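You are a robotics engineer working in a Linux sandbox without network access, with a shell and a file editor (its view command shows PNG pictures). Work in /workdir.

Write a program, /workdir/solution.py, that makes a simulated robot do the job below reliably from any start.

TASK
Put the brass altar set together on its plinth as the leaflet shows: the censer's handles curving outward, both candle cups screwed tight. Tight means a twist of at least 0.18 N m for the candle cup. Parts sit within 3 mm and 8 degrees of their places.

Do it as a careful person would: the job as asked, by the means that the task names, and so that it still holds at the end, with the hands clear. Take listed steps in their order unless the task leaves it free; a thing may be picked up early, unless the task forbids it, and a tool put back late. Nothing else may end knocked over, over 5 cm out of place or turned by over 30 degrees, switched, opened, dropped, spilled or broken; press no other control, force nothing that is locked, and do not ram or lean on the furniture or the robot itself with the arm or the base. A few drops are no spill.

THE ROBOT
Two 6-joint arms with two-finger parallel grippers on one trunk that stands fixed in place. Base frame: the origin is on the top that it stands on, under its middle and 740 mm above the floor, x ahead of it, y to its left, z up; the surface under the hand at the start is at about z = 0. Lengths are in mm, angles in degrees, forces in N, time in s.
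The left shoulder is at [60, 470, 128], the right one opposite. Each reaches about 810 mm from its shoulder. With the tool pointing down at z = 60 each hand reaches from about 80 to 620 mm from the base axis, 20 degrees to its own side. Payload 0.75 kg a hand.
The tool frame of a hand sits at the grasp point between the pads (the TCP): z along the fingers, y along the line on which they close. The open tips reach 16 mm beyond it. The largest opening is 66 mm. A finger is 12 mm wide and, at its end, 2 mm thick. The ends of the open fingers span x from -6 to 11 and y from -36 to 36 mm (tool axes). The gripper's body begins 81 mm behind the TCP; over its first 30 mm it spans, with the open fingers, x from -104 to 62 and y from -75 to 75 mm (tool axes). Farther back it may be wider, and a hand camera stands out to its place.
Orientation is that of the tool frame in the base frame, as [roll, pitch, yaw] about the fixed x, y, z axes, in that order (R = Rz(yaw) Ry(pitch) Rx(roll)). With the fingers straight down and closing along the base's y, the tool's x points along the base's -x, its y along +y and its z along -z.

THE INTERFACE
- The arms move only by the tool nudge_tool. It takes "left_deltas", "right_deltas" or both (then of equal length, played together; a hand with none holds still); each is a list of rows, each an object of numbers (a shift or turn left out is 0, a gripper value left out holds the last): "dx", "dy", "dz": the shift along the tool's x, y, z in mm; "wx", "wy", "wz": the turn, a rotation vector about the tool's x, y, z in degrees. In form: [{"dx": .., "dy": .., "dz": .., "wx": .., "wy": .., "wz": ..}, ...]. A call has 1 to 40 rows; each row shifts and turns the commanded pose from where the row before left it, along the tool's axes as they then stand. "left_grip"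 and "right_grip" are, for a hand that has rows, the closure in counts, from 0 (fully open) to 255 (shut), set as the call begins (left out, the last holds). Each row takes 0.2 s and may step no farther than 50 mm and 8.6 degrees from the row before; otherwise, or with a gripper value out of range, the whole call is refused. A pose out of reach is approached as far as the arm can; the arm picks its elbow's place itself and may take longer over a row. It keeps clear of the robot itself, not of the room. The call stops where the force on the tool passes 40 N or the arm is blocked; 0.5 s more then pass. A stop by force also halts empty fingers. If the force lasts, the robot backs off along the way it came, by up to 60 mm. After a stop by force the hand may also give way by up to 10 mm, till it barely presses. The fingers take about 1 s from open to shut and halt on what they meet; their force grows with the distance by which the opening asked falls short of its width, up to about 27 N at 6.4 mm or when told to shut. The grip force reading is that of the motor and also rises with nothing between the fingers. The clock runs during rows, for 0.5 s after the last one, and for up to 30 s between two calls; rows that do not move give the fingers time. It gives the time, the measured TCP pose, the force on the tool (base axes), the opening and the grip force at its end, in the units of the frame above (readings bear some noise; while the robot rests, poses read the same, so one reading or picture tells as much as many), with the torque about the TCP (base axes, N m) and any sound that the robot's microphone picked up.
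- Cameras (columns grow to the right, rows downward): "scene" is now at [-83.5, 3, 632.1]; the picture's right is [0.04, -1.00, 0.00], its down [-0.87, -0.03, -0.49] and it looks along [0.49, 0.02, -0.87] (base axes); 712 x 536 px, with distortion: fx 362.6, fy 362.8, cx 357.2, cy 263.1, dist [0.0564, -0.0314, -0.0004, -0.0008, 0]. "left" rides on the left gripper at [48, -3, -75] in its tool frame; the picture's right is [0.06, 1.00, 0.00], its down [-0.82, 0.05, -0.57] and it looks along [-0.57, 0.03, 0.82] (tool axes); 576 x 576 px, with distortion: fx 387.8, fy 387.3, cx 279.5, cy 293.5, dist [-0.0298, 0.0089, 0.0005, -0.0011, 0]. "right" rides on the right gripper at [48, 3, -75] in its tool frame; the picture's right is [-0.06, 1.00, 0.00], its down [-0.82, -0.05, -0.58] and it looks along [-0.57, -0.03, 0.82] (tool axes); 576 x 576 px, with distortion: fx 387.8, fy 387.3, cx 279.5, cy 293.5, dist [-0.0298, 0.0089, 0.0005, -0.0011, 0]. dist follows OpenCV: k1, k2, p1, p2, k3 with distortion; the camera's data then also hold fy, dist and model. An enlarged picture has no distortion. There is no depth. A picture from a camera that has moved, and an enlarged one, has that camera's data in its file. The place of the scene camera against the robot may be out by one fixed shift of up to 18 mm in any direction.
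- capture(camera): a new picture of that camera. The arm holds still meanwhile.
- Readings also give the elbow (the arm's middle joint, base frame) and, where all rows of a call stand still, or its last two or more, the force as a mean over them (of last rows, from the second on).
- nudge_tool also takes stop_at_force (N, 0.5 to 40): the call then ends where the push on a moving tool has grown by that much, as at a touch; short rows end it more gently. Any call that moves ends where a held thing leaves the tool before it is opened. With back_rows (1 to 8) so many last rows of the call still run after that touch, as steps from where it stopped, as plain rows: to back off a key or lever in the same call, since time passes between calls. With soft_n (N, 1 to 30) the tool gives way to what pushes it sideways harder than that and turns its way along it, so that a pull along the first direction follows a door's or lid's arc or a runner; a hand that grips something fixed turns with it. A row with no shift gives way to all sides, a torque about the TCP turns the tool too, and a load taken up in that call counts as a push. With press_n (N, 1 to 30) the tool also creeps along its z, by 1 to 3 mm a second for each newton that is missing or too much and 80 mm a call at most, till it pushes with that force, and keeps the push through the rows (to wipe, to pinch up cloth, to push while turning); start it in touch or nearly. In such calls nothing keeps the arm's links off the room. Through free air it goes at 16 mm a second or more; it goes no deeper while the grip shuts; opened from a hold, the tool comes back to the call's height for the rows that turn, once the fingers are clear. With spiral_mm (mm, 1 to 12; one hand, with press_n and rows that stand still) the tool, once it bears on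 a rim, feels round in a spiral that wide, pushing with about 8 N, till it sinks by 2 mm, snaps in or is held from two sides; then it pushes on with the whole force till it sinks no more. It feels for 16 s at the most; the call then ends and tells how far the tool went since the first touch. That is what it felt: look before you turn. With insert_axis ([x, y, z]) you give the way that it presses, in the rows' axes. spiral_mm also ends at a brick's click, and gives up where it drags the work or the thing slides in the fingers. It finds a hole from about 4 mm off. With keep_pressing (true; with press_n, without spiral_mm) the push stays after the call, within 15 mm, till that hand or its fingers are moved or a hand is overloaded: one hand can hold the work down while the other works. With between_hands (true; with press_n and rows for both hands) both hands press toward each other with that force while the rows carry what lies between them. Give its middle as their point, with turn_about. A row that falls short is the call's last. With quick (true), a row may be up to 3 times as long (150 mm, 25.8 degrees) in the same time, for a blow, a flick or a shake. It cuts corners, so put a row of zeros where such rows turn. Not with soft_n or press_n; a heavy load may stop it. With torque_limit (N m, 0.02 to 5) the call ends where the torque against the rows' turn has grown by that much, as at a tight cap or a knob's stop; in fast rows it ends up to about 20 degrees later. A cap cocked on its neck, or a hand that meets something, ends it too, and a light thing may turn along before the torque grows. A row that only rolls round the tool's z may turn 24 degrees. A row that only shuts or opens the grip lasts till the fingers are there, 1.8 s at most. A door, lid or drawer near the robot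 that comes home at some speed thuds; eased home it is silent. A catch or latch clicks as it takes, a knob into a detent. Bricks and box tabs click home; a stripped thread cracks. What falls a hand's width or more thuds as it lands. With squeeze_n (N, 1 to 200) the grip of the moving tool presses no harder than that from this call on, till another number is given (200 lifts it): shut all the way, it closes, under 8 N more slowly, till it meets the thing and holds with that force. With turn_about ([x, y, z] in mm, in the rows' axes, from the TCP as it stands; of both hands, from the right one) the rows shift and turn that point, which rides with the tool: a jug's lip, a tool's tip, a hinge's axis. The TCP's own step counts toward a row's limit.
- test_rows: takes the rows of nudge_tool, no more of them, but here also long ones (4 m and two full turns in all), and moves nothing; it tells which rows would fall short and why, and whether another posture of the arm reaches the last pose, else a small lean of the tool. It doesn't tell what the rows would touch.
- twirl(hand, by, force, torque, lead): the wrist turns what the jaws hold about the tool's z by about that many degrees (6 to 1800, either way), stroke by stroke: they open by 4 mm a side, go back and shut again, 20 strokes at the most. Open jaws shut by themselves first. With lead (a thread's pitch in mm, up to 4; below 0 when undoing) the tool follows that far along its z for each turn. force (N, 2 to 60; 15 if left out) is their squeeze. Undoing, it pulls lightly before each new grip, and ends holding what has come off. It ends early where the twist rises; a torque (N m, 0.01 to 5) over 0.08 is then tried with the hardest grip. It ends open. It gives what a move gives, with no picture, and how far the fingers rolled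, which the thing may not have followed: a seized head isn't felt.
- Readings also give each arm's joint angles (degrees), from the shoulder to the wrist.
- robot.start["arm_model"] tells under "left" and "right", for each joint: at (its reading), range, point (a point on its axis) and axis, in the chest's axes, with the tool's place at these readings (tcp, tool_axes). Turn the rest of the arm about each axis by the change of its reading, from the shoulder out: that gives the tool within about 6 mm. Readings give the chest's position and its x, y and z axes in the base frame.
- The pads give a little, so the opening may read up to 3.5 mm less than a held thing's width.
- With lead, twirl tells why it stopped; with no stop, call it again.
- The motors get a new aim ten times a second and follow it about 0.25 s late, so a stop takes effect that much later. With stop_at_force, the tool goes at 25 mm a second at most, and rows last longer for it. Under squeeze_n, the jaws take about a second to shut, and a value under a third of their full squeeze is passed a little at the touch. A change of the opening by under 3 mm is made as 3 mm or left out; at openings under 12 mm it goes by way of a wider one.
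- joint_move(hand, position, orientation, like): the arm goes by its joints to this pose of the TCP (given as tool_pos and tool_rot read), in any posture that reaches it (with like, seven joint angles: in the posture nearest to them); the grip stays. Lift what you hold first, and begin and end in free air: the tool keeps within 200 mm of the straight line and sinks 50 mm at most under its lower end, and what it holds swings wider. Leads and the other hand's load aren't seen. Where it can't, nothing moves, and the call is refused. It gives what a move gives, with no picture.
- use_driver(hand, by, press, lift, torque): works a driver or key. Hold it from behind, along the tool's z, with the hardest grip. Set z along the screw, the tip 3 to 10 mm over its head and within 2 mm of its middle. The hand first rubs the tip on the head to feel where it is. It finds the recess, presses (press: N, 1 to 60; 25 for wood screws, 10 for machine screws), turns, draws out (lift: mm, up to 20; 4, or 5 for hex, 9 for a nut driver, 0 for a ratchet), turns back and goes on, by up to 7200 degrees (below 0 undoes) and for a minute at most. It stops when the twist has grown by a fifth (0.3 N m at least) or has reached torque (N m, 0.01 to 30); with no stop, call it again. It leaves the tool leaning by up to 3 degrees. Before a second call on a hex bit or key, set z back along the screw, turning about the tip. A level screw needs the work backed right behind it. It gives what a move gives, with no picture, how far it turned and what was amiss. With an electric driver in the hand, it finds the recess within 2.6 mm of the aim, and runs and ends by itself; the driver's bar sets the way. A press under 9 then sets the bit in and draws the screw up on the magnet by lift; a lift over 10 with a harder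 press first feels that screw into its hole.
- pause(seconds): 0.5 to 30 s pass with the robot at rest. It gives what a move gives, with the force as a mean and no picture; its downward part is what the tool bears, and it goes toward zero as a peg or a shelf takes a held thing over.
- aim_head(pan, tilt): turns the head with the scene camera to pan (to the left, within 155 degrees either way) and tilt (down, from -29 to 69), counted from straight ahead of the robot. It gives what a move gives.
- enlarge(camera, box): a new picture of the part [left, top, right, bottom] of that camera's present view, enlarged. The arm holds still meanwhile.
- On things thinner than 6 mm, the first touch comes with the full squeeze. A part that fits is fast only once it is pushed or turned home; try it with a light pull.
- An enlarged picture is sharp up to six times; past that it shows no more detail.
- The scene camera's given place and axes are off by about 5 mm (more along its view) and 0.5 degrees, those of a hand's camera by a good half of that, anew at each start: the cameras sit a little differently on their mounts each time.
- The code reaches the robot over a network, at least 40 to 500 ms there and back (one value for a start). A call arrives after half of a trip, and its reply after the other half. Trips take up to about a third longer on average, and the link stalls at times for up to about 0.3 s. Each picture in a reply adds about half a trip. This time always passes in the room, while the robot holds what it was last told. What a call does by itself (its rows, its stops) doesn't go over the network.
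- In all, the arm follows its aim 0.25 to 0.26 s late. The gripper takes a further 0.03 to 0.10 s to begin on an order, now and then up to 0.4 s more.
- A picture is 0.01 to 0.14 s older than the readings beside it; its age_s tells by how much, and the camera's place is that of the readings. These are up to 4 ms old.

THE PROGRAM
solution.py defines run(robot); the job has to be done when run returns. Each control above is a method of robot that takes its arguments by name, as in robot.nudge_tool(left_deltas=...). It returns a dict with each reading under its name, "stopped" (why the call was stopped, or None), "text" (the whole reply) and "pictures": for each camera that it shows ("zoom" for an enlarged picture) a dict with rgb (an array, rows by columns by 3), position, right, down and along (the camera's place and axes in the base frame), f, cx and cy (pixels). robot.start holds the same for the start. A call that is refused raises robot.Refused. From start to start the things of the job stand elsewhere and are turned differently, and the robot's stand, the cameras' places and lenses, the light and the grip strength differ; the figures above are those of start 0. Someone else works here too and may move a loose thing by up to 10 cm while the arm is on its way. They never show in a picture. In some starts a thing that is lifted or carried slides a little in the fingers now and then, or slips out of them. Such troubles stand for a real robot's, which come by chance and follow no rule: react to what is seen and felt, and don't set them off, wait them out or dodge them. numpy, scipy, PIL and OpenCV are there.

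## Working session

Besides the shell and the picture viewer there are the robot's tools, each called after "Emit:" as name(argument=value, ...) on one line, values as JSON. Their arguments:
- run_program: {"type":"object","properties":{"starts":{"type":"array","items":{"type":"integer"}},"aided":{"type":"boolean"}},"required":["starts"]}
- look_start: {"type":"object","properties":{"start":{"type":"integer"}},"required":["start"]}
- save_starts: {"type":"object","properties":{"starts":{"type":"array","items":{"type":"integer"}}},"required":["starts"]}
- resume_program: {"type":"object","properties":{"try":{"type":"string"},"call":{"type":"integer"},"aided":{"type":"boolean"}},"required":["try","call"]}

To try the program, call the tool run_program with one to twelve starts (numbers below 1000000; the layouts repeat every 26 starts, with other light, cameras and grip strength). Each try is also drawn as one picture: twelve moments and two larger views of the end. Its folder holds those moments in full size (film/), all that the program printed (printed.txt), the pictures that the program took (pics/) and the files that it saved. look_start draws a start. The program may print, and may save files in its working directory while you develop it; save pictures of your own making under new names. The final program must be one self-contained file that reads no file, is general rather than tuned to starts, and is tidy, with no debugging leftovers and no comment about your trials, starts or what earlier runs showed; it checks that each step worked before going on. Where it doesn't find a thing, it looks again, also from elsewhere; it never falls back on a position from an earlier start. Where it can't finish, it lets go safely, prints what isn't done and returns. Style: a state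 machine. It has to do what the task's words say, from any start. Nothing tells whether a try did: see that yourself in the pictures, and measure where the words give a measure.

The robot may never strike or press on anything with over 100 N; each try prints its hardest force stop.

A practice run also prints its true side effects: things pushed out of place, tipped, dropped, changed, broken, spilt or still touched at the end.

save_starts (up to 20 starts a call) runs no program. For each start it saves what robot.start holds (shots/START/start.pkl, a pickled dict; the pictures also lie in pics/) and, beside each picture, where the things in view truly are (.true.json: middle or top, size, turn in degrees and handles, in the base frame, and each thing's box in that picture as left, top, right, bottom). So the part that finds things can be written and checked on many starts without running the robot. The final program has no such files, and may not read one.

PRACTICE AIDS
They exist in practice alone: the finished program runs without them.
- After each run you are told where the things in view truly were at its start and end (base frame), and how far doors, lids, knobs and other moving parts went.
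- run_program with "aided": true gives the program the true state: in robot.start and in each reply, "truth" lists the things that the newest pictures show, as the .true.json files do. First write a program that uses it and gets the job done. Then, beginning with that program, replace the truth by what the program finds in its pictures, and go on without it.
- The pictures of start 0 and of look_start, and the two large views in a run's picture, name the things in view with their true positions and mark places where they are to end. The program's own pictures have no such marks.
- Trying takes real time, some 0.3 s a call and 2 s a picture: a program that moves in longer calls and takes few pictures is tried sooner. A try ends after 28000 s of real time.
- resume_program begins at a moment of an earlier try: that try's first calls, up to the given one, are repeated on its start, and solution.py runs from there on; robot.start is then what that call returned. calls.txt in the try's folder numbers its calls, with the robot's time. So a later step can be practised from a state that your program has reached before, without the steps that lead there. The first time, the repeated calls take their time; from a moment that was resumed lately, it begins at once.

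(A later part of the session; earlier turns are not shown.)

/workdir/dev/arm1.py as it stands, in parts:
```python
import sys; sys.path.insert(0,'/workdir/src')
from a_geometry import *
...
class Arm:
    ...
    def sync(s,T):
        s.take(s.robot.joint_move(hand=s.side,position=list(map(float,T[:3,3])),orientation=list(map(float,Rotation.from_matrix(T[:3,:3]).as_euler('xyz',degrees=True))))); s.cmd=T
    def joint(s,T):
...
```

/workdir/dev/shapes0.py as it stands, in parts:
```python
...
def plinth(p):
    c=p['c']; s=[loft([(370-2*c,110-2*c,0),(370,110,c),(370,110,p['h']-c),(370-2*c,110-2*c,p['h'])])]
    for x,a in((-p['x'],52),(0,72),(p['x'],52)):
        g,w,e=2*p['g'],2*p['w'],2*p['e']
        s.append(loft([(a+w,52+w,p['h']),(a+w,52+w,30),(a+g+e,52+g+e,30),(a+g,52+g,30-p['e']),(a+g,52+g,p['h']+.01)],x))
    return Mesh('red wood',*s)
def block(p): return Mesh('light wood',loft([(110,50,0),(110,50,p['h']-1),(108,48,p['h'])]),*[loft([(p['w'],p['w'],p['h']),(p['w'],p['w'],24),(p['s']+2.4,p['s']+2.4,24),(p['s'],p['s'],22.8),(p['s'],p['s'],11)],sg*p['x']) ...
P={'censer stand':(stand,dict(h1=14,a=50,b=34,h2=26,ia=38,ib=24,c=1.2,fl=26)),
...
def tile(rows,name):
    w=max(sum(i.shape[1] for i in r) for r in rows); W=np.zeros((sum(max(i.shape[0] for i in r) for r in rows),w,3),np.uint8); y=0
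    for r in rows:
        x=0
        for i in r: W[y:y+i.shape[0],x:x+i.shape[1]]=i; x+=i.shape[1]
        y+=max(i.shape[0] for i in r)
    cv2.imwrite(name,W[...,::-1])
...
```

View /tmp/x.png

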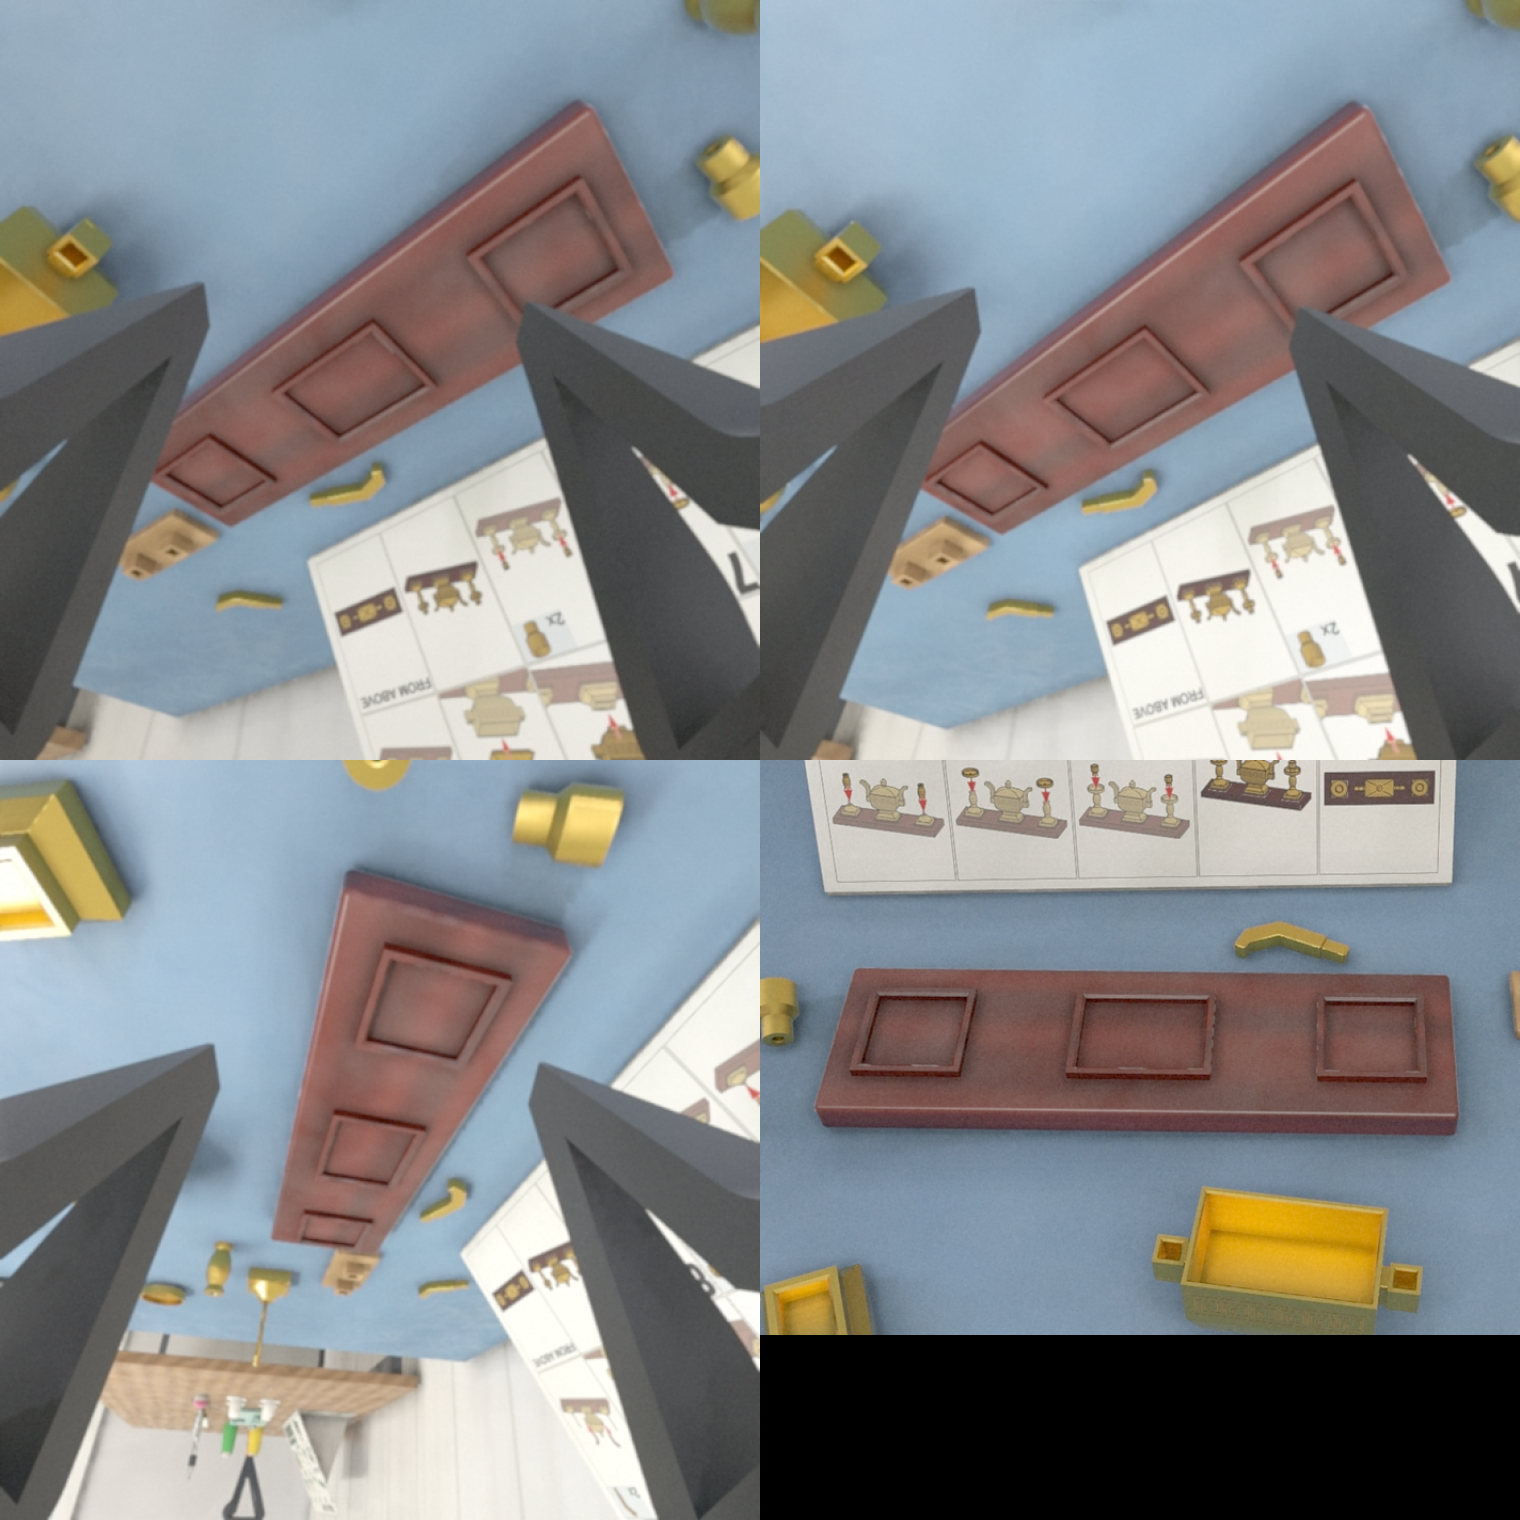

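```bash
cd /workdir; mkdir -p old; cp src/*.py old/; sed -i 's#/workdir/src#/workdir/old#' dev/shapes0.py dev/arm1.py
cat > src/a_geometry.py <<'E'
import itertools
from collections import namedtuple
from functools import cached_property

import cv2
import numpy as np
from scipy.spatial.transform import Rotation


# ---------------------------------------------------------------- poses (mm, degrees)

UP = np.array([0.0, 0.0, 1.0])


def rot(vector):
    """The rotation matrix of a rotation vector."""
    return cv2.Rodrigues(np.radians(np.asarray(vector, float)))[0]


def rotvec(R):
    return np.degrees(Rotation.from_matrix(R).as_rotvec())


def spin(axis, angle):
    """The pose, or poses, turned by the angle about x, y or z."""
    angle = np.radians(angle)
    T = np.zeros(np.shape(angle) + (4, 4))
    i = "xyz".index(axis)
    j, k = (i + 1) % 3, (i + 2) % 3
    T[..., i, i] = T[..., 3, 3] = 1
    T[..., j, j] = T[..., k, k] = np.cos(angle)
    T[..., k, j] = np.sin(angle)
    T[..., j, k] = -T[..., k, j]
    return T


def pose(R=np.eye(3), p=(0, 0, 0)):
    T = np.zeros(np.broadcast_shapes(np.shape(R)[:-2], np.shape(p)[:-1]) + (4, 4))
    T[..., :3, :3], T[..., :3, 3], T[..., 3, 3] = R, p, 1
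    return T


def shift(x=0.0, y=0.0, z=0.0):
    return pose(p=np.stack(np.broadcast_arrays(x, y, z), axis=-1))


def inverse(T):
    R = np.swapaxes(T[..., :3, :3], -1, -2)
    return pose(R, -(R @ T[..., :3, 3:])[..., 0])


def apply(T, points):
    return np.asarray(points) @ T[:3, :3].T + T[:3, 3]


def from_twist(twist):
    return pose(rot(twist[3:]), twist[:3])


def to_twist(T):
    return np.concatenate([T[..., :3, 3], rotvec(T[..., :3, :3])], axis=-1)


def blend(A, B, f):
    """The pose at fraction f of the straight way from A to B."""
    turn = rotvec(A[:3, :3].T @ B[:3, :3])
    return pose(A[:3, :3] @ rot(turn * f), A[:3, 3] + (B[:3, 3] - A[:3, 3]) * f)


def gap(A, B):
    """The distance and the angle between poses."""
    cosine = (np.sum(A[..., :3, :3] * B[..., :3, :3], axis=(-1, -2)) - 1) / 2
    return np.linalg.norm(A[..., :3, 3] - B[..., :3, 3], axis=-1), np.degrees(np.arccos(np.clip(cosine, -1, 1)))


def unit(v):
    v = np.asarray(v, float)
    return v / np.maximum(np.linalg.norm(v, axis=-1, keepdims=True), 1e-12)


def angle_between(a, b):
    return np.degrees(np.arccos(np.clip(np.sum(unit(a) * unit(b), axis=-1), -1, 1)))


def swing(a, b):
    """The smallest rotation that turns direction a into direction b."""
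    return rot(unit(np.cross(a, b)) * angle_between(a, b))


def heading(v):
    return np.degrees(np.arctan2(v[..., 1], v[..., 0]))


def about(point, R):
    """The motion that turns by R about a point."""
    return pose(R, point - R @ point)


def orthonormal(R):
    U, _, Vt = np.linalg.svd(R)
    return U @ Vt


# ---------------------------------------------------------------- meshes

def skin(rings):
    """A closed solid through rings of equally many points, anticlockwise seen from above."""
    rings = np.asarray(rings, float)
    count, n = rings.shape[:2]
    faces = []
    for k in range(count - 1):
        for i in range(n):
            a, b = k * n + i, k * n + (i + 1) % n
            faces += [(a, b, b + n), (a, b + n, a + n)]
    last = (count - 1) * n
    for i in range(1, n - 1):
        faces += [(0, i + 1, i), (last, last + i, last + i + 1)]
    return rings.reshape(-1, 3), np.array(faces)


def stack(sections):
    """A solid through rectangles given as (z, x from, x to, y from, y to)."""
    return skin([[(x1, y1, z), (x0, y1, z), (x0, y0, z), (x1, y0, z)] for z, x0, x1, y0, y1 in sections])


def loft(sections, x=0.0):
    """A solid through rectangles given as (length, width, z), centred at x."""
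    return stack([(z, x - a / 2, x + a / 2, -b / 2, b / 2) for a, b, z in sections])


def slab(length, width, height, radius):
    """A box with rounded edges."""
    arc = np.radians(np.linspace(0, 90, 5))
    around = np.concatenate([arc + k * np.pi / 2 for k in range(4)])
    corners = np.repeat([(1, 1), (-1, 1), (-1, -1), (1, -1)], len(arc), axis=0) * (np.array([length, width]) / 2 - radius)
    lower = [(radius * max(np.sin(a), 0.05), radius * (1 - np.cos(a))) for a in arc]
    profile = lower + [(r, height - z) for r, z in lower[::-1]]
    return skin([np.c_[corners + r * np.c_[np.cos(around), np.sin(around)], np.full(len(around), z)] for r, z in profile])


def lathe(profile, segments=24):
    """A turned solid whose profile is given as (radius, z)."""
    t = np.arange(segments) * 2 * np.pi / segments
    return skin([np.c_[r * np.cos(t), r * np.sin(t), np.full(segments, z)] for r, z in profile])


def tube(profile, segments=24):
    """A turned solid with a bore: its profile is a closed loop."""
    vertices, faces = lathe(profile + profile[:1], segments)
    count = len(profile) * segments
    return vertices[:count], faces[:2 * count] % count


def bent_bar(sides, thickness):
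    """A flat bar in the xz plane through pairs of (outer, inner) points."""
    h = thickness / 2
    return skin([[(a[0], h, a[1]), (b[0], h, b[1]), (b[0], -h, b[1]), (a[0], -h, a[1])] for a, b in sides])


class Mesh:
    """Solids of one material, with what is needed to draw them and to keep clear of them."""

    def __init__(self, material, *solids, spacing=3.0):
        self.material, self.spacing = material, spacing
        offsets = np.cumsum([0] + [len(v) for v, _ in solids])
        self.vertices = np.vstack([v for v, _ in solids])
        self.faces = np.vstack([f + o for (_, f), o in zip(solids, offsets)])
        a, b, c = self.vertices[self.faces.T]
        self.normals = unit(np.cross(b - a, c - a))
        owners = {}
        for k, face in enumerate(self.faces.tolist()):
            for i, j in zip(face, face[1:] + face[:1]):
                owners.setdefault((min(i, j), max(i, j)), []).append(k)
        edges, sides = np.array(list(owners)), np.array(list(owners.values()))
        bend = np.sum(self.normals[sides[:, 0]] * self.normals[sides[:, 1]], axis=1)
        keep = bend < 0.9999
        self.edges, self.sides, self.creased = edges[keep], sides[keep], bend[keep] < 0.88
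        self.low, self.high = self.vertices.min(0), self.vertices.max(0)
        self.middle = (self.low + self.high) / 2
        self.radius = np.linalg.norm(self.vertices - self.middle, axis=1).max()

    @cached_property
    def cloud(self):
        """Points that cover the surface about a spacing apart."""
        points = []
        for corners in self.vertices[self.faces]:
            lengths = np.linalg.norm(corners - np.roll(corners, 1, axis=0), axis=1)
            a, b, tip = np.roll(corners, 1 - lengths.argmin(), axis=0)
            u, v = (np.linspace(0, 1, int(1.5 * n / self.spacing) + 2) for n in (lengths.min(), lengths.max()))
            base = a + (b - a) * u[:, None]
            points.append((base + (tip - base) * v[:, None, None]).reshape(-1, 3))
        points = np.vstack(points)
        return points[np.unique(np.floor(points / self.spacing), axis=0, return_index=True)[1]]
E
cat > src/b_shapes.py <<'E'
from a_geometry import *


# ---------------------------------------------------------------- the gripper

FULL_OPENING = 66.0
FINGERTIP = 16.0
PINCH = np.array([2.5, 0.0, 10.0])
# Sections of a finger, with y counted from its pad, and the boxes of the hand, as (z, x, x, y, y).
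FINGER_SECTIONS = np.array([(-72, -19, 19, 6, 26), (-52, -27, 28, 5.5, 26), (-32, -19.7, 17.3, 4.9, 23.2),
                            (-5, -9.8, 12.05, 2.1, 11), (FINGERTIP, -2.1, 7.9, 0, 1.5)])
HAND_BOXES = np.array([[(z, x0, x1, -y, y) for z in span] for span, x0, x1, y in [
    ((-105, -72), -20, 20, 75), ((-135, -80), -42, 32, 35), ((-95, -68), 36, 63, 16),
    ((-143, -91), -119, -40, 26), ((-200, -135), -36, 36, 36)]], float)
FINGERS = [Mesh("black", stack(FINGER_SECTIONS)), Mesh("black", stack(FINGER_SECTIONS[:, [0, 1, 2, 4, 3]] * (1, 1, 1, -1, -1)))]
HAND = Mesh("black", *map(stack, HAND_BOXES), spacing=8)


def finger_distances(points, closed, opened):
    """How far points in tool axes lie from the room that the fingers sweep between two openings."""
    x, y, z = points[..., 0], np.abs(points[..., 1]), points[..., 2]
    x0, x1, y0, y1 = (np.interp(z, FINGER_SECTIONS[:, 0], column) for column in FINGER_SECTIONS.T[1:])
    return box_distances(np.maximum(x0 - x, x - x1), np.maximum(closed / 2 + y0 - y, y - opened / 2 - y1),
                         np.maximum(FINGER_SECTIONS[0, 0] - z, z - FINGERTIP))


def hand_distances(points):
    """How far points in tool axes lie from the gripper's body."""
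    x, y, z = points[..., 0], np.abs(points[..., 1]), points[..., 2]
    return np.min([box_distances(np.maximum(x0 - x, x - x1), y - y1, np.maximum(z0 - z, z - z1))
                   for (z0, x0, x1, _, y1), (z1, *_) in HAND_BOXES], axis=0)


def box_distances(*beyond):
    """The signed distance from a box, given how far a point lies beyond its faces on each axis."""
    return np.sqrt(sum(np.maximum(d, 0) ** 2 for d in beyond)) + np.minimum(np.max(beyond, axis=0), 0)


# ---------------------------------------------------------------- the things on the table

FRAME_PITCH = 135.0
LUG_PITCH = 59.4


def plinth_frame(x, length):
    return loft([(length + 11.4, 63.4, 24), (length + 11.4, 63.4, 30), (length + 5, 57, 30),
                 (length + 1, 53, 28), (length + 1, 53, 24.01)], x)


def socket(x, outer, bottom, top, inner, depth):
    return loft([(outer, outer, bottom), (outer, outer, top), (inner + 2.4, inner + 2.4, top),
                 (inner, inner, top - 1.2), (inner, inner, top - depth)], x)


PLINTH = Mesh("red wood", slab(370, 110, 24, 2.5), plinth_frame(-FRAME_PITCH, 52), plinth_frame(0, 72),
              plinth_frame(FRAME_PITCH, 52), spacing=4)
BLOCK = Mesh("light wood", slab(110, 50, 10, 1), *(socket(x, 20.4, 10, 24, 9.9, 13) for x in (-28.2, 28.2)))
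LEAFLET = Mesh("paper", loft([(420, 193, 0), (420, 4, 265)]), spacing=12)

Pinch = namedtuple("Pinch", "point closing width cost")
Grasps = namedtuple("Grasps", "poses widths costs")
X_AXIS, Y_AXIS = (1, 0, 0), (0, 1, 0)


class Kind:
    """A kind of part: its shape, its symmetry, where it can be pinched and how it can lie."""

    def __init__(self, name, mesh, symmetry, pinches, steady, fallen):
        self.name, self.mesh, self.pinches = name, mesh, pinches
        self.round = symmetry is None
        self.copies = spin("z", np.linspace(0, 360, symmetry or 24, endpoint=False))
        self.steady = [self.settled(T) for T in steady]
        self.rests = self.steady + [self.settled(T) for T in fallen]

    def settled(self, T):
        """The part turned as in T and lying on the table with its middle over the origin."""
        x, y, _ = apply(T, self.mesh.middle)
        return shift(-x, -y, -apply(T, self.mesh.vertices)[:, 2].min()) @ T

    @cached_property
    def grasps(self):
        """The tool poses, in the part's frame, at which only the pads touch it."""
        found = []
        for pinch, side, angle in itertools.product(self.pinches, (1, -1), range(0, 360, 10)):
            y = side * unit(pinch.closing)
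            z = rot(y * angle) @ unit(np.cross(y, np.cross(y, UP)))
            T = pose(np.array([np.cross(y, z), y, z]).T, pinch.point) @ pose(p=-PINCH)
            points = apply(inverse(T), self.mesh.cloud)
            if finger_distances(points, pinch.width, pinch.width).min() > -0.3 and hand_distances(points).min() > 10:
                found.append((T, pinch.width, pinch.cost))
        return Grasps(*map(np.array, zip(*found)))


UPRIGHT, UPSIDE_DOWN = np.eye(4), spin("y", 180)

FOOT = Kind("candlestick foot", Mesh(
    "brass", loft([(52, 52, 0), (52, 52, 16)]), lathe([(24.1, 16), (21.6, 20.6), (10.7, 28), (9.1, 33.5)], 32),
    lathe([(2.95, 33.5), (2.95, 107.8), (1.75, 109)], 16)),
    4, [Pinch((0, 0, 48), Y_AXIS, 6, 0), Pinch((0, 0, 48), (1, 1, 0), 6, 0.1)],
    [UPRIGHT], [spin("y", 90), spin("y", 104.6)])

STAND = Kind("censer stand", Mesh(
    "brass", loft([(72, 52, 0), (72, 52, 15.5), (48, 36, 26), (48, 36, 38), (40.2, 28.2, 38), (37.2, 25.2, 36.5),
                   (37.2, 25.2, 26)])),
    2, [Pinch((0, 0, 33), Y_AXIS, 36, 0), Pinch((0, 0, 33), X_AXIS, 48, 0.3), Pinch((0, 0, 8), Y_AXIS, 52, 1)],
    [UPRIGHT], [UPSIDE_DOWN, spin("x", 90), spin("y", 90)])

BOWL = Kind("censer bowl", Mesh(
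    "brass", loft([(36, 24, 0), (36, 24, 12), (48, 35, 12), (80, 51, 22), (94, 56, 35), (94.4, 56.2, 72),
                   (89.6, 51.4, 72), (89.2, 51.2, 34)]),
    *(socket(x, 16.2, 34.7, 54, 9.6, 16) for x in (-LUG_PITCH, LUG_PITCH)),
    *(loft([(8, 12, 36), (8, 12, 50)], x) for x in (-48, 48))),
    2, [Pinch((0, 0, 58), Y_AXIS, 56, 0)],
    [UPRIGHT], [UPSIDE_DOWN, spin("x", 90)])

LID = Kind("censer lid", Mesh(
    "brass", loft([(85, 48, 0), (85, 48, 9), (96, 58, 9), (96, 58, 9.5), (60, 36.5, 23.2), (21, 20, 29.4)]),
    lathe([(5.75, 29.4), (5.75, 35.5), (9.3, 39.3), (9.55, 48.2), (0.3, 61)])),
    2, [Pinch((0, 0, 44), rot(UP * a) @ Y_AXIS, 19, 0) for a in (0, 45, 90, 135)],
    [UPRIGHT], [spin("x", 151), spin("y", 133)])

HANDLE = Kind("censer handle", Mesh(
    "brass", loft([(9, 9, 0), (9, 9, 16)]),
    bent_bar([((6, 16), (-6, 16)), ((6, 46), (-6, 49.5)), ((18.5, 60), (10, 67.3)), ((25.5, 60.5), (24.5, 68.3))], 12)),
    1, [Pinch((0, 0, 26), X_AXIS, 12, 0), Pinch((4, 0, 53), Y_AXIS, 12, 0)],
    [spin("x", 90), spin("x", -90)], [])

STEM = Kind("candlestick stem", Mesh(
    "brass", tube([(4.35, 0), (10.5, 0), (10.2, 3.8), (8, 8), (11.7, 18), (12.7, 28), (11.7, 38), (8, 48),
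                   (10.2, 52.2), (10.5, 56), (4.35, 56), (3.45, 55.1), (3.45, 0.9)])),
    None, [Pinch((0, 0, 29), Y_AXIS, 25.3, 0)],
    [UPRIGHT], [spin("y", 94)])

DISH = Kind("drip dish", Mesh(
    "brass", tube([(4.25, 0), (10, 0), (10, 5), (29, 5), (29, 16), (26.6, 16), (26.6, 7.3), (3.25, 7.3), (3.25, 1)], 40)),
    None, [Pinch((0, 0, 11), Y_AXIS, 58, 0)],
    [UPRIGHT], [UPSIDE_DOWN])

CUP = Kind("candle cup", Mesh(
    "brass", lathe([(3.2, 12), (3.2, 1.1), (4.3, 0), (8.9, 0), (8.9, 13), (13.3, 18), (13.3, 36), (10.4, 36), (10.4, 20)])),
    None, [Pinch((0, 0, 26), Y_AXIS, 26.6, 0)],
    [spin("y", 76), UPRIGHT], [UPSIDE_DOWN, spin("y", 90)])

# A place takes one part of a kind. Its seat is given in the frame of the place that bears it
# (None for the plinth), and the part enters it from above over the given depth.
Place = namedtuple("Place", "kind bearer seat depth")
PLACES = {
    "first foot": Place(FOOT, None, shift(-FRAME_PITCH, 0, 24), 6),
    "second foot": Place(FOOT, None, shift(FRAME_PITCH, 0, 24), 6),
    "stand": Place(STAND, None, shift(z=24), 6),
    "bowl": Place(BOWL, "stand", shift(z=26), 12),
    "lid": Place(LID, "bowl", shift(z=63), 9),
    "first handle": Place(HANDLE, "bowl", shift(-LUG_PITCH, 0, 38) @ spin("z", 180), 16),
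    "second handle": Place(HANDLE, "bowl", shift(LUG_PITCH, 0, 38), 16),
    "first stem": Place(STEM, "first foot", shift(z=33.5), 75.5),
    "second stem": Place(STEM, "second foot", shift(z=33.5), 75.5),
    "first dish": Place(DISH, "first foot", shift(z=89.5), 19.5),
    "second dish": Place(DISH, "second foot", shift(z=89.5), 19.5),
    "first cup": Place(CUP, "first foot", shift(z=96.8), 12.2),
    "second cup": Place(CUP, "second foot", shift(z=96.8), 12.2),
}
KINDS = [FOOT, STAND, BOWL, LID, HANDLE, STEM, DISH, CUP]
E
cat > src/c_vision.py <<'E'
from b_shapes import *


# ---------------------------------------------------------------- frames and how well they are known

class Frame:
    """A pose relative to a parent frame."""

    size = 6

    def __init__(self, T, parent=None):
        self.T, self.parent = T, parent

    def move(self, step):
        self.T = self.T @ from_twist(step)

    def levers(self):
        """The twists of the frame that a unit step in each of its unknowns brings about."""
        return np.eye(6)

    def chain(self):
        return [self] + (self.parent.chain() if self.parent else [])

    @property
    def world(self):
        return self.parent.world @ self.T if self.parent else self.T


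class Body(Frame):
    """A frame with a shape."""

    def __init__(self, mesh, T, parent=None):
        super().__init__(T, parent)
        self.mesh = mesh

    @property
    def middle(self):
        return apply(self.world, self.mesh.middle)


class Belief:
    """The joint uncertainty of all frames that pictures can correct."""

    def __init__(self):
        self.slots, self.covariance = {}, np.zeros((0, 0))

    def reset(self, frame, sigma, axes=None):
        """Starts the frame's uncertainty anew."""
        if frame not in self.slots:
            self.slots[frame] = np.arange(frame.size) + len(self.covariance)
            self.covariance = np.pad(self.covariance, (0, frame.size))
        slot = self.slots[frame]
        self.covariance[slot, :] = self.covariance[:, slot] = 0
        self.loosen(frame, sigma, axes)

    def loosen(self, frame, sigma, axes=None):
        """Adds uncertainty: mm along and degrees about the axes of a pose in the world, or the frame's own."""
        spread = np.diag(np.asarray(sigma, float))
        if axes is not None:
            T = inverse(frame.world) @ axes
            R, swept = T[:3, :3], np.radians(np.cross(T[:3, 3], T[:3, :3].T)).T
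            spread = np.block([[R, swept], [np.zeros((3, 3)), R]]) @ spread
        self.covariance[np.ix_(self.slots[frame], self.slots[frame])] += spread @ spread.T

    def move(self, step):
        for frame, slot in self.slots.items():
            frame.move(step[slot])

    def save(self):
        return dict(self.slots), self.covariance.copy(), [dict(vars(frame)) for frame in self.slots]

    def restore(self, saved):
        self.slots, self.covariance = dict(saved[0]), saved[1].copy()
        for frame, state in zip(self.slots, saved[2]):
            vars(frame).update(state)

    def levers(self, body, camera, points, slopes):
        """How the unknowns move points of a body, relative to a camera, along the given directions."""
        J = np.zeros((len(points), len(self.covariance)))
        carrying, viewing = body.chain(), camera.chain()
        for frame in set(carrying) ^ set(viewing):
            if frame in self.slots:
                T = frame.world
                turning = np.radians(np.cross(points - T[:3, 3], slopes))
                J[:, self.slots[frame]] = np.c_[slopes @ T[:3, :3], turning @ T[:3, :3]] @ frame.levers()
                J[:, self.slots[frame]] *= 1 if frame in carrying else -1
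        return J

    def doubt(self, body, point, other):
        """The covariance, in world axes, of a point of a body relative to another frame."""
        J = self.levers(body, other, np.tile(apply(body.world, point), (3, 1)), np.eye(3))
        return J @ self.covariance @ J.T


# ---------------------------------------------------------------- pictures

def camera_pose(picture):
    axes = np.array([picture["right"], picture["down"], picture["along"]], float).T
    return pose(orthonormal(axes), picture["position"])


class View:
    """An undistorted picture and the frame of the camera that took it."""

    def __init__(self, picture, frame):
        self.frame = frame
        self.focal = np.array([picture["f"], picture.get("fy", picture["f"])], float)
        self.centre = np.array([picture["cx"], picture["cy"]], float)
        rgb = np.ascontiguousarray(picture["rgb"], np.uint8)
        self.size = np.array(rgb.shape[1::-1])
        if picture.get("dist") is not None:
            K = np.array([[self.focal[0], 0, self.centre[0]], [0, self.focal[1], self.centre[1]], [0, 0, 1]])
            maps = cv2.initUndistortRectifyMap(K, np.asarray(picture["dist"], float), None, K,
                                               rgb.shape[1::-1], cv2.CV_32FC1)
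            rgb = cv2.remap(rgb, *maps, cv2.INTER_CUBIC, borderMode=cv2.BORDER_REPLICATE)
        self.rgb = cv2.GaussianBlur(rgb.astype(np.float32), (0, 0), 0.6)

    def pixels(self, points):
        """Pixels of points given in the camera's frame."""
        return points[..., :2] / np.maximum(points[..., 2:], 1.0) * self.focal + self.centre

    def project(self, points):
        return self.pixels(apply(inverse(self.frame.world), points))

    def scale(self, point):
        """Pixels to the millimetre at a point."""
        return self.focal[0] / max(apply(inverse(self.frame.world), point)[2], 1.0)

    def rays(self, pixels):
        flat = (np.asarray(pixels, float) - self.centre) / self.focal
        return np.concatenate([flat, np.ones(flat.shape[:-1] + (1,))], axis=-1)

    def on_level(self, pixels, z):
        """Where the lines of sight through the pixels reach the height z."""
        T = self.frame.world
        d = self.rays(pixels) @ T[:3, :3].T
        return T[:3, 3] + d * (z - T[2, 3]) / np.minimum(d[..., 2:], -1e-3)

    def holds(self, pixels, border=0):
        return np.all((pixels >= border) & (pixels <= self.size - 1 - border), axis=-1)

    def sample(self, pixels):
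        return cv2.remap(self.rgb, pixels.astype(np.float32), None, cv2.INTER_LINEAR, borderMode=cv2.BORDER_REPLICATE)

    def cast(self, bodies, pixels):
        """For each pixel the index of the nearest body (-1 for none) and its depth."""
        rays = self.rays(pixels).astype(np.float32)
        nearness, index = np.full(len(rays), 1e-6, np.float32), np.full(len(rays), -1)
        to_camera = inverse(self.frame.world)
        for k, body in enumerate(bodies):
            vertices = apply(to_camera @ body.world, body.mesh.vertices)
            if vertices[:, 2].max() < 1:
                continue
            outline = self.pixels(vertices)
            near = np.flatnonzero(np.all((pixels >= outline.min(0)) & (pixels <= outline.max(0)), axis=1))
            if not len(near):
                continue
            a, b, c = vertices[body.mesh.faces.T]
            planes = np.array([np.cross(b, c), np.cross(c, a), np.cross(a, b)])
            volume = np.sum(planes[0] * a, axis=1)
            front = volume < -1e-3
            if not front.any():
                continue
            planes = (planes[:, front] / volume[front, None]).astype(np.float32)
            u, v, w = planes @ rays[near].T
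            found = ((u + v + w) * (np.minimum(np.minimum(u, v), w) >= 0)).max(0)
            nearer = found > nearness[near]
            nearness[near[nearer]], index[near[nearer]] = found[nearer], k
        return index, 1 / nearness

    def paint(self, canvas, mesh, T, value, zoom=1.0, corner=(0, 0)):
        """Fills the silhouette of a mesh on a canvas that shows the picture, zoomed, from a corner on."""
        T = inverse(self.frame.world) @ T
        vertices = apply(T, mesh.vertices)
        front = np.sum((mesh.normals @ T[:3, :3].T) * vertices[mesh.faces[:, 0]], axis=1) < 0
        faces = mesh.faces[front & (vertices[mesh.faces, 2].min(1) > 10)]
        pixels = (self.pixels(vertices) + 0.5) * zoom - 0.5 - corner
        for triangle in np.round(np.clip(pixels, -3e4, 3e4) * 8).astype(np.int32)[faces]:
            cv2.fillConvexPoly(canvas, triangle, value, cv2.LINE_8, 3)


# ---------------------------------------------------------------- fitting shapes to pictures

# The mix of the logarithms of red, green and blue by which a material stands out from the others.
STANDS_OUT = {"brass": (0, 1, -1), "red wood": (1, -1, 0), "light wood": (1, 0, -1), "paper": (1, 0, -0.5),
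              "black": (0, -0.4, -0.4)}
Marks = namedtuple("Marks", "view body points normals targets weights outline found")


def edge_samples(view, body, bodies, spacing=5.0):
    """Visible points on a body's edges, their normals in the picture, and which of them are outline."""
    mesh = body.mesh
    T = inverse(view.frame.world) @ body.world
    vertices = apply(T, mesh.vertices)
    front = (np.sum((mesh.normals @ T[:3, :3].T) * vertices[mesh.faces[:, 0]], axis=1) < 0)[mesh.sides]
    drawn = (front[:, 0] != front[:, 1]) | (mesh.creased & front.all(1))
    edges = mesh.edges[drawn & (vertices[mesh.edges, 2].min(1) > 15)]
    ends = view.pixels(vertices[edges])
    lengths = np.linalg.norm(ends[:, 1] - ends[:, 0], axis=1)
    total = np.cumsum(lengths)
    places = np.arange(spacing / 2, lengths.sum(), max(spacing, lengths.sum() / 1200))
    k = np.searchsorted(total, places)
    along = 1 - (total[k] - places) / lengths[k]
    a, b = vertices[edges[k].T]
    points = a + (b - a) * (along * a[:, 2] / (along * a[:, 2] + (1 - along) * b[:, 2]))[:, None]
    normals = unit(ends[k, 1] - ends[k, 0])[:, ::-1] * (1, -1)
    inside = view.holds(view.pixels(points), 5)
    points, normals = points[inside], normals[inside]
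    pixels = view.pixels(points)
    index, depth = view.cast(bodies, np.vstack([pixels, pixels + 1.5 * normals, pixels - 1.5 * normals]))
    index, depth = index.reshape(3, -1), depth.reshape(3, -1)
    alike = np.array([other.mesh.material == mesh.material for other in bodies] + [False])[index[1:]]
    mine = index[1:] == bodies.index(body)
    covered = (~mine & (depth[1:] < points[:, 2] - 4)).any(0)
    visible = (depth[0] > points[:, 2] - 0.7) & mine.any(0) & ~covered
    normals = np.where((alike[0] & ~alike[1])[:, None], -normals, normals)
    return apply(inverse(T), points[visible]), normals[visible], (alike[0] != alike[1])[visible]


def find_edges(view, body, samples, reach):
    """Looks along the normals of a body's edges for the matching steps in the picture."""
    points, normals, outline = (v[samples[2] | (reach < 4.5)] for v in samples)
    if not len(points):
        return None
    pixels = view.project(apply(body.world, points))
    steps = np.arange(-np.ceil(reach) - 4, np.ceil(reach) + 4.1, 0.5)
    line = pixels[:, None] + normals[:, None] * steps[:, None]
    tangent = (normals[:, ::-1] * (1, -1))[:, None]
    colours = sum(view.sample(line + tangent * t) for t in (-1.5, 0, 1.5)) / 3
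    logs = np.log(colours + 12)
    ratio = logs @ np.array(STANDS_OUT[body.mesh.material], np.float32)
    drop = (ratio[:, :-6] - ratio[:, 6:]) / 0.22
    change = np.linalg.norm(logs[:, :-4] - logs[:, 4:], axis=2)[:, 1:-1] / 0.22
    strength = np.where(outline[:, None], drop, change)
    offsets = steps[3:-3]
    peak = np.zeros(strength.shape, bool)
    peak[:, 1:-1] = (strength[:, 1:-1] >= strength[:, :-2]) & (strength[:, 1:-1] > strength[:, 2:])
    window = np.where(outline, reach, min(reach, 3.0))[:, None]
    score = np.tanh(strength / 1.5) * np.exp(-0.5 * (offsets / window) ** 2) * peak * (np.abs(offsets) <= window)
    best, rows = score.argmax(1), np.arange(len(points))
    found = (score[rows, best] > 0) & (strength[rows, best] > 0.55)

    # The edge lies where the colour changes fastest; a parabola gives the fraction of a pixel.
    patch = colours[rows[:, None], np.clip(best[:, None] + 3 + np.arange(-5, 6), 0, len(steps) - 1)]
    slope = np.einsum("nkc,nc->nk", patch[:, 2:] - patch[:, :-2], unit(patch[:, 8] - patch[:, 2]))
    top = slope[:, 2:-2].argmax(1) + 2
    before, middle, after = (slope[rows, top + d] for d in (-1, 0, 1))
    fraction = np.clip(0.5 * (before - after) / np.minimum(before - 2 * middle + after, -1e-6), -1, 1)
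    offset = offsets[best] + 0.5 * (top - 4 + fraction)

    # Neighbouring points share their errors, so a body counts as a limited number of them.
    weights = found * np.tanh(strength[rows, best] / 1.5) * np.where(outline, 1.0, 0.3)
    weights /= (1 + weights.sum() / 30) * (0.4 ** 2 + (0.15 * view.scale(body.middle)) ** 2)
    return Marks(view, body, points, normals, pixels + normals * offset[:, None], weights, outline, found)


def misses(marks):
    """How far, in pixels, each edge point lies from the step that was found for it."""
    return np.sum((marks.view.project(apply(marks.body.world, marks.points)) - marks.targets) * marks.normals, axis=1)


class Fit:
    """Corrects a belief until the edges of bodies match the views: each sighting is a view and a body."""

    def __init__(self, belief, sightings, bodies, reach=12.0, first_step=None):
        self.belief = belief
        self.prior = np.linalg.inv(belief.covariance)
        self.moved = np.zeros(len(self.prior))
        if first_step is not None:
            self.move(first_step)
        for reach in [r for r in (30, 20, 12, 7, 4, 3, 2.5) if r <= reach]:
            marks = (find_edges(view, body, edge_samples(view, body, bodies), reach) for view, body in sightings)
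            self.marks = [m for m in marks if m]
            for tolerance in (reach, reach * 0.6, reach * 0.45):
                information = self.adjust(tolerance)
        belief.covariance = np.linalg.inv(information)
        self.surprise = np.sqrt(self.moved @ self.prior @ self.moved)

    def move(self, step):
        self.belief.move(step)
        self.moved += step

    def adjust(self, tolerance):
        """One robust least-squares step."""
        information, pull = self.prior.copy(), self.prior @ self.moved
        for marks in self.marks:
            camera, points = marks.view.frame.world, apply(marks.body.world, marks.points)
            seen = apply(inverse(camera), points)
            slopes = marks.normals * marks.view.focal / seen[:, 2:]
            slopes = np.c_[slopes, -np.sum(slopes * seen[:, :2], axis=1) / seen[:, 2]] @ camera[:3, :3].T
            J = self.belief.levers(marks.body, marks.view.frame, points, slopes)
            used = np.flatnonzero(J.any(0))
            J, miss = J[:, used], misses(marks)
            weights = marks.weights / (1 + (miss / tolerance) ** 2) ** 2
            information[np.ix_(used, used)] += J.T @ (J * weights[:, None])
            pull[used] += J.T @ (miss * weights)
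        self.move(-np.linalg.solve(information, pull))
        return information

    def agreement(self, body=None, view=None):
        """The share of outline points that the pictures bear out, and how many there are."""
        chosen = [m for m in self.marks if body in (None, m.body) and view in (None, m.view)]
        hits = sum(np.sum(m.outline & m.found & (np.abs(misses(m)) < 1.0 + 0.3 * m.view.scale(m.body.middle)))
                   for m in chosen)
        count = sum(np.sum(m.outline) for m in chosen)
        return hits / max(count, 1), count
E
cd src; python - <<'E'
import time,pickle
t=time.time()
from c_vision import *
print(time.time()-t)
for k in KINDS:
    t=time.time(); g=k.grasps; print(k.name,len(k.mesh.cloud),len(g.poses),sorted(set(angle_between(g.poses[:,:3,2],-UP).round().astype(int).tolist())),round(time.time()-t,2))
print([len(m.cloud) for m in(PLINTH,BLOCK,LEAFLET,HAND,FINGERS[0])])
Q=pickle.load(open('/workdir/dev/ba3.pkl','rb'))[0]
for n in Q: print(n,{k:round(float(v),1) for k,v in Q[n].items()})
E
```

```text
0.3332202434539795
candlestick foot 1341 92 [0, 10, 20, 30, 40, 50, 60, 70, 80, 90, 100, 110, 120] 0.06
censer stand 1759 141 [0, 10, 20, 30, 40, 50, 60, 70, 80, 90, 100, 110, 120, 130, 140, 150, 160, 170, 180] 0.07
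censer bowl 4923 72 [0, 10, 20, 30, 40, 50, 60, 70, 80, 90, 100, 110, 120, 130, 140, 150, 160, 170, 180] 0.06
censer lid 1975 164 [0, 10, 20, 30, 40, 50, 60, 70, 80, 90, 100, 110] 0.1
censer handle 424 128 [0, 10, 20, 30, 40, 50, 60, 70, 80, 90, 100, 110, 120, 130, 140, 150, 160, 170, 180] 0.03
candlestick stem 804 72 [0, 10, 20, 30, 40, 50, 60, 70, 80, 90, 100, 110, 120, 130, 140, 150, 160, 170, 180] 0.05
drip dish 1060 72 [0, 10, 20, 30, 40, 50, 60, 70, 80, 90, 100, 110, 120, 130, 140, 150, 160, 170, 180] 0.05
candle cup 616 72 [0, 10, 20, 30, 40, 50, 60, 70, 80, 90, 100, 110, 120, 130, 140, 150, 160, 170, 180] 0.04
[6852, 2012, 2871, 1553, 1128]
censer stand {'h1': 15.4, 'a': 48.4, 'b': 36.3, 'h2': 25.9, 'ia': 37.4, 'ib': 25.3, 'c': 1.5, 'fl': 25.8}
censer bowl {'fa': 34.4, 'fb': 23.3, 'h0': 12.3, 'a0': 47.6, 'b0': 35.1, 'a1': 80.0, 'b1': 50.8, 'h1': 22.3, 'a2': 94.3, 'b2': 56.0, 'h2': 35.1, 'a': 94.7, 'b': 56.5, 'H': 71.5, 'w': 2.1, 'fl': 34.2, 'lw': 16.2, 'l0': 34.7, 'l1': 53.7, 'sw': 9.5, 'lx': 59.3, 'bw': 12.3, 'b0z': 34.6, 'b1z': 53.1}
censer lid {'pa': 84.5, 'pb': 38.6, 'h0': 9.0, 'a': 96.4, 'b': 58.2, 'h0b': 9.0, 'a1': 60.2, 'b1': 36.6, 'h1': 23.3, 'a2': 22.4, 'b2': 20.2, 'h2': 29.5, 'r0': 5.7, 'k1': 35.6, 'r1': 9.3, 'k2': 39.4, 'r2': 9.6, 'k3': 48.3, 'H': 61.6}
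candlestick foot {'h': 16.0, 'r0': 24.1, 'r1': 21.7, 'z1': 20.6, 'r2': 10.7, 'z2': 28.1, 'r3': 9.1, 'z3': 33.5, 'r': 2.9, 'H': 109.0, 'c': 1.2}
candlestick stem {'ri': 3.4, 'c': 0.9, 'r0': 10.5, 'r1': 10.2, 'z1': 3.4, 'r2': 8.0, 'z2': 8.1, 'r3': 11.6, 'z3': 17.3, 'r4': 12.7, 'z4': 27.4, 'r5': 12.0, 'z5': 37.2, 'r6': 8.0, 'z6': 48.2, 'r7': 8.9, 'z7': 50.3, 'r8': 10.6}
drip dish {'ri': 3.2, 'rb': 10.0, 'z0': 5.1, 'r0': 28.9, 'r': 29.3, 'H': 15.6, 'rw': 26.6, 'fl': 7.4}
candle cup {'ri': 3.2, 'c': 1.1, 'r0': 8.7, 'z0': 12.8, 'r': 13.1, 'z1': 17.9, 'rw': 10.2, 'fl': 18.8}
censer handle {'t': 9.0, 't2': 8.9, 'z0': 16.3, 'w': 5.1, 'x1': 5.8, 'z1': 46.0, 'x2': -4.9, 'z2': 49.0, 'x3': 19.3, 'z3': 60.1, 'x4': 10.7, 'z4': 66.6, 'x5': 25.9, 'z5': 60.3, 'x6': 24.6, 'z6': 67.8, 'th': 12.0}
altar plinth {'c': 2.0, 'h': 24.0, 'x': 134.1, 'g': 1.1, 'w': 2.8, 'e': 2.0}
handle block {'h': 9.8, 'w': 20.5, 's': 9.9, 'x': 28.2}
```

```bash
cd /workdir; cat > dev/u.py <<'E'
import sys; sys.path.insert(0,'/workdir/src')
from c_vision import *
import pickle,json,time
np.set_printoptions(precision=2,suppress=True,linewidth=200)
BY={k.name:k for k in KINDS}
MESH={**{k.name:k.mesh for k in KINDS},'altar plinth':PLINTH,'handle block':BLOCK,'altar set leaflet':LEAFLET}
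def truth_pose(o):
    m=MESH[o['name']]; R=spin('z',o['yaw'])
    if o['name']=='candle cup' and o.get('tilt',0)>20: R=spin('z',o['yaw']+180)@spin('y',o['tilt'])
    if o['name']=='censer handle': R=R@spin('x',90)
    return pose(R[:3,:3],np.array(o['centre'])-R[:3,:3]@m.middle)
def shot(n): return pickle.load(open(f'/workdir/shots/{n}/start.pkl','rb')),json.load(open(f'/workdir/shots/{n}/pics/000_scene.true.json'))['things']
def sheet(ims,name,cols=4,size=500,aspect=1.0):
    rows=(len(ims)+cols-1)//cols; h=int(size*aspect); W=np.zeros((rows*h,cols*size,3),np.uint8)
    for j,im in enumerate(ims):
        f=min(size/im.shape[1],h/im.shape[0]); im=cv2.resize(im,None,fx=f,fy=f,interpolation=cv2.INTER_AREA if f<1 else cv2.INTER_CUBIC)[:h,:size]
        if im.ndim==2: im=np.dstack([im]*3)
        W[(j//cols)*h:(j//cols)*h+im.shape[0],(j%cols)*size:(j%cols)*size+im.shape[1]]=im
    cv2.imwrite(name,W[...,::-1])
def draw(view,bodies,watched=None,scale=1):
    im=cv2.resize(view.rgb.clip(0,255).astype(np.uint8),None,fx=scale,fy=scale,interpolation=cv2.INTER_CUBIC)
    for b in watched or bodies:
        p,n,o=edge_samples(view,b,bodies,3.0/scale)
        for u,k in zip(view.project(apply(b.world,p)),o):
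            x,y=np.round((u+.5)*scale-.5).astype(int); im[y:y+1+(scale>1),x:x+1+(scale>1)]=(255,0,255) if k else (0,255,255)
    return im
E
cat > dev/t15.py <<'E'
from u import *
ims=[]
for n in range(26):
    s,tr=shot(n); v=View(s['pictures']['scene'],Frame(camera_pose(s['pictures']['scene'])))
    L=np.log(v.rgb.clip(0)+12)
    g=np.stack(np.meshgrid(np.arange(100,450,10),np.arange(-300,400,10),[0]),-1).reshape(-1,3)
    u=v.project(g).round().astype(int); tab=np.median(L[u[:,1],u[:,0]],0)
    D=L-tab; gb=D[...,1]-D[...,2]; rg=D[...,0]-D[...,1]; lum=D.mean(2)
    lf=[o for o in tr if 'leaflet' in o['name']]
    print(n,(np.exp(tab)-12).round(),'gb %.2f rg %.2f'%(tab[1]-tab[2],tab[0]-tab[1]),[(o['centre'],o['yaw'],o['size']) for o in lf],[(o['centre'],o['yaw']) for o in tr if 'plinth' in o['name']])
    if n in(0,4,7,11,13,19): ims.append(np.dstack([(rg*200+60),(gb*200+60),lum*80+128]).clip(0,255).astype(np.uint8))
sheet(ims,'/tmp/x.png',3,660,.75)
E
cd dev; python t15.py
```

```text
0 [ 94. 119. 144.] gb -0.17 rg -0.21 [([659.0, 61.0, 133.0], -90.0, [420.0, 193.0, 265.0])] [([420.0, 100.0, 15.0], -90.0)]
1 [ 93. 118. 141.] gb -0.16 rg -0.21 [([616.0, 52.0, 133.0], -88.0, [420.0, 193.0, 265.0])] [([433.0, 61.0, 15.0], -89.0)]
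2 [ 98. 124. 148.] gb -0.16 rg -0.21 [] [([420.0, 100.0, 15.0], -90.0)]
3 [120. 146. 172.] gb -0.15 rg -0.18 [] [([403.0, 135.0, 15.0], -89.0)]
4 [ 99. 124. 146.] gb -0.15 rg -0.20 [] [([454.0, 97.0, 15.0], -89.0)]
5 [ 70.  92. 111.] gb -0.17 rg -0.23 [] [([419.0, 122.0, 15.0], -93.0)]
6 [ 80. 105. 130.] gb -0.20 rg -0.23 [([567.0, 155.0, 133.0], -92.0, [420.0, 193.0, 265.0])] [([344.0, 121.0, 15.0], -94.0)]
7 [ 83. 134. 180.] gb -0.27 rg -0.43 [([549.0, 100.0, 133.0], -90.0, [420.0, 193.0, 265.0])] [([292.0, 133.0, 15.0], -83.0)]
8 [ 90. 112. 132.] gb -0.15 rg -0.19 [] [([423.0, 119.0, 15.0], 89.0)]
9 [ 96. 125. 150.] gb -0.16 rg -0.24 [] [([456.0, 125.0, 15.0], -86.0)]
10 [100. 132. 163.] gb -0.20 rg -0.25 [([631.0, 94.0, 133.0], -85.0, [420.0, 193.0, 265.0])] [([425.0, 89.0, 15.0], -90.0)]
11 [ 94. 117. 137.] gb -0.14 rg -0.20 [] [([388.0, 91.0, 15.0], -93.0)]
12 [ 89. 116. 141.] gb -0.18 rg -0.24 [] [([454.0, 77.0, 15.0], -89.0)]
13 [ 99. 117. 140.] gb -0.16 rg -0.15 [([602.0, 135.0, 133.0], -89.0, [420.0, 193.0, 265.0])] [([357.0, 159.0, 15.0], -93.0)]
14 [ 91. 117. 142.] gb -0.18 rg -0.23 [([652.0, 90.0, 133.0], -91.0, [420.0, 193.0, 265.0])] [([423.0, 97.0, 15.0], -91.0)]
15 [ 90. 118. 143.] gb -0.18 rg -0.23 [([671.0, 109.0, 133.0], -88.0, [420.0, 193.0, 265.0])] [([381.0, 119.0, 15.0], -93.0)]
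16 [100. 128. 154.] gb -0.17 rg -0.23 [([637.0, 8.0, 133.0], -87.0, [420.0, 193.0, 265.0])] [([418.0, 17.0, 15.0], -88.0)]
17 [101. 128. 156.] gb -0.18 rg -0.21 [] [([407.0, 112.0, 15.0], -89.0)]
18 [43. 59. 74.] gb -0.19 rg -0.26 [([554.0, 69.0, 133.0], -87.0, [420.0, 193.0, 265.0])] [([361.0, 119.0, 15.0], -95.0)]
19 [ 88. 107. 125.] gb -0.14 rg -0.17 [([623.0, -6.0, 133.0], -89.0, [420.0, 193.0, 265.0])] [([390.0, 51.0, 15.0], -93.0)]
20 [ 88. 111. 132.] gb -0.16 rg -0.21 [] [([418.0, 97.0, 15.0], -90.0)]
21 [ 99. 126. 152.] gb -0.17 rg -0.22 [([668.0, 78.0, 133.0], -90.0, [420.0, 193.0, 265.0])] [([459.0, 68.0, 15.0], -94.0)]
22 [120. 149. 180.] gb -0.17 rg -0.20 [([666.0, 128.0, 133.0], -88.0, [420.0, 193.0, 265.0])] [([404.0, 135.0, 15.0], -93.0)]
23 [ 89. 113. 134.] gb -0.16 rg -0.21 [([596.0, 136.0, 133.0], -91.0, [420.0, 193.0, 265.0])] [([399.0, 158.0, 15.0], -96.0)]
24 [108. 133. 155.] gb -0.14 rg -0.19 [] [([455.0, 95.0, 15.0], -98.0)]
25 [ 97. 127. 155.] gb -0.18 rg -0.25 [([607.0, 42.0, 133.0], -94.0, [420.0, 193.0, 265.0])] [([370.0, 50.0, 15.0], -90.0)]
```

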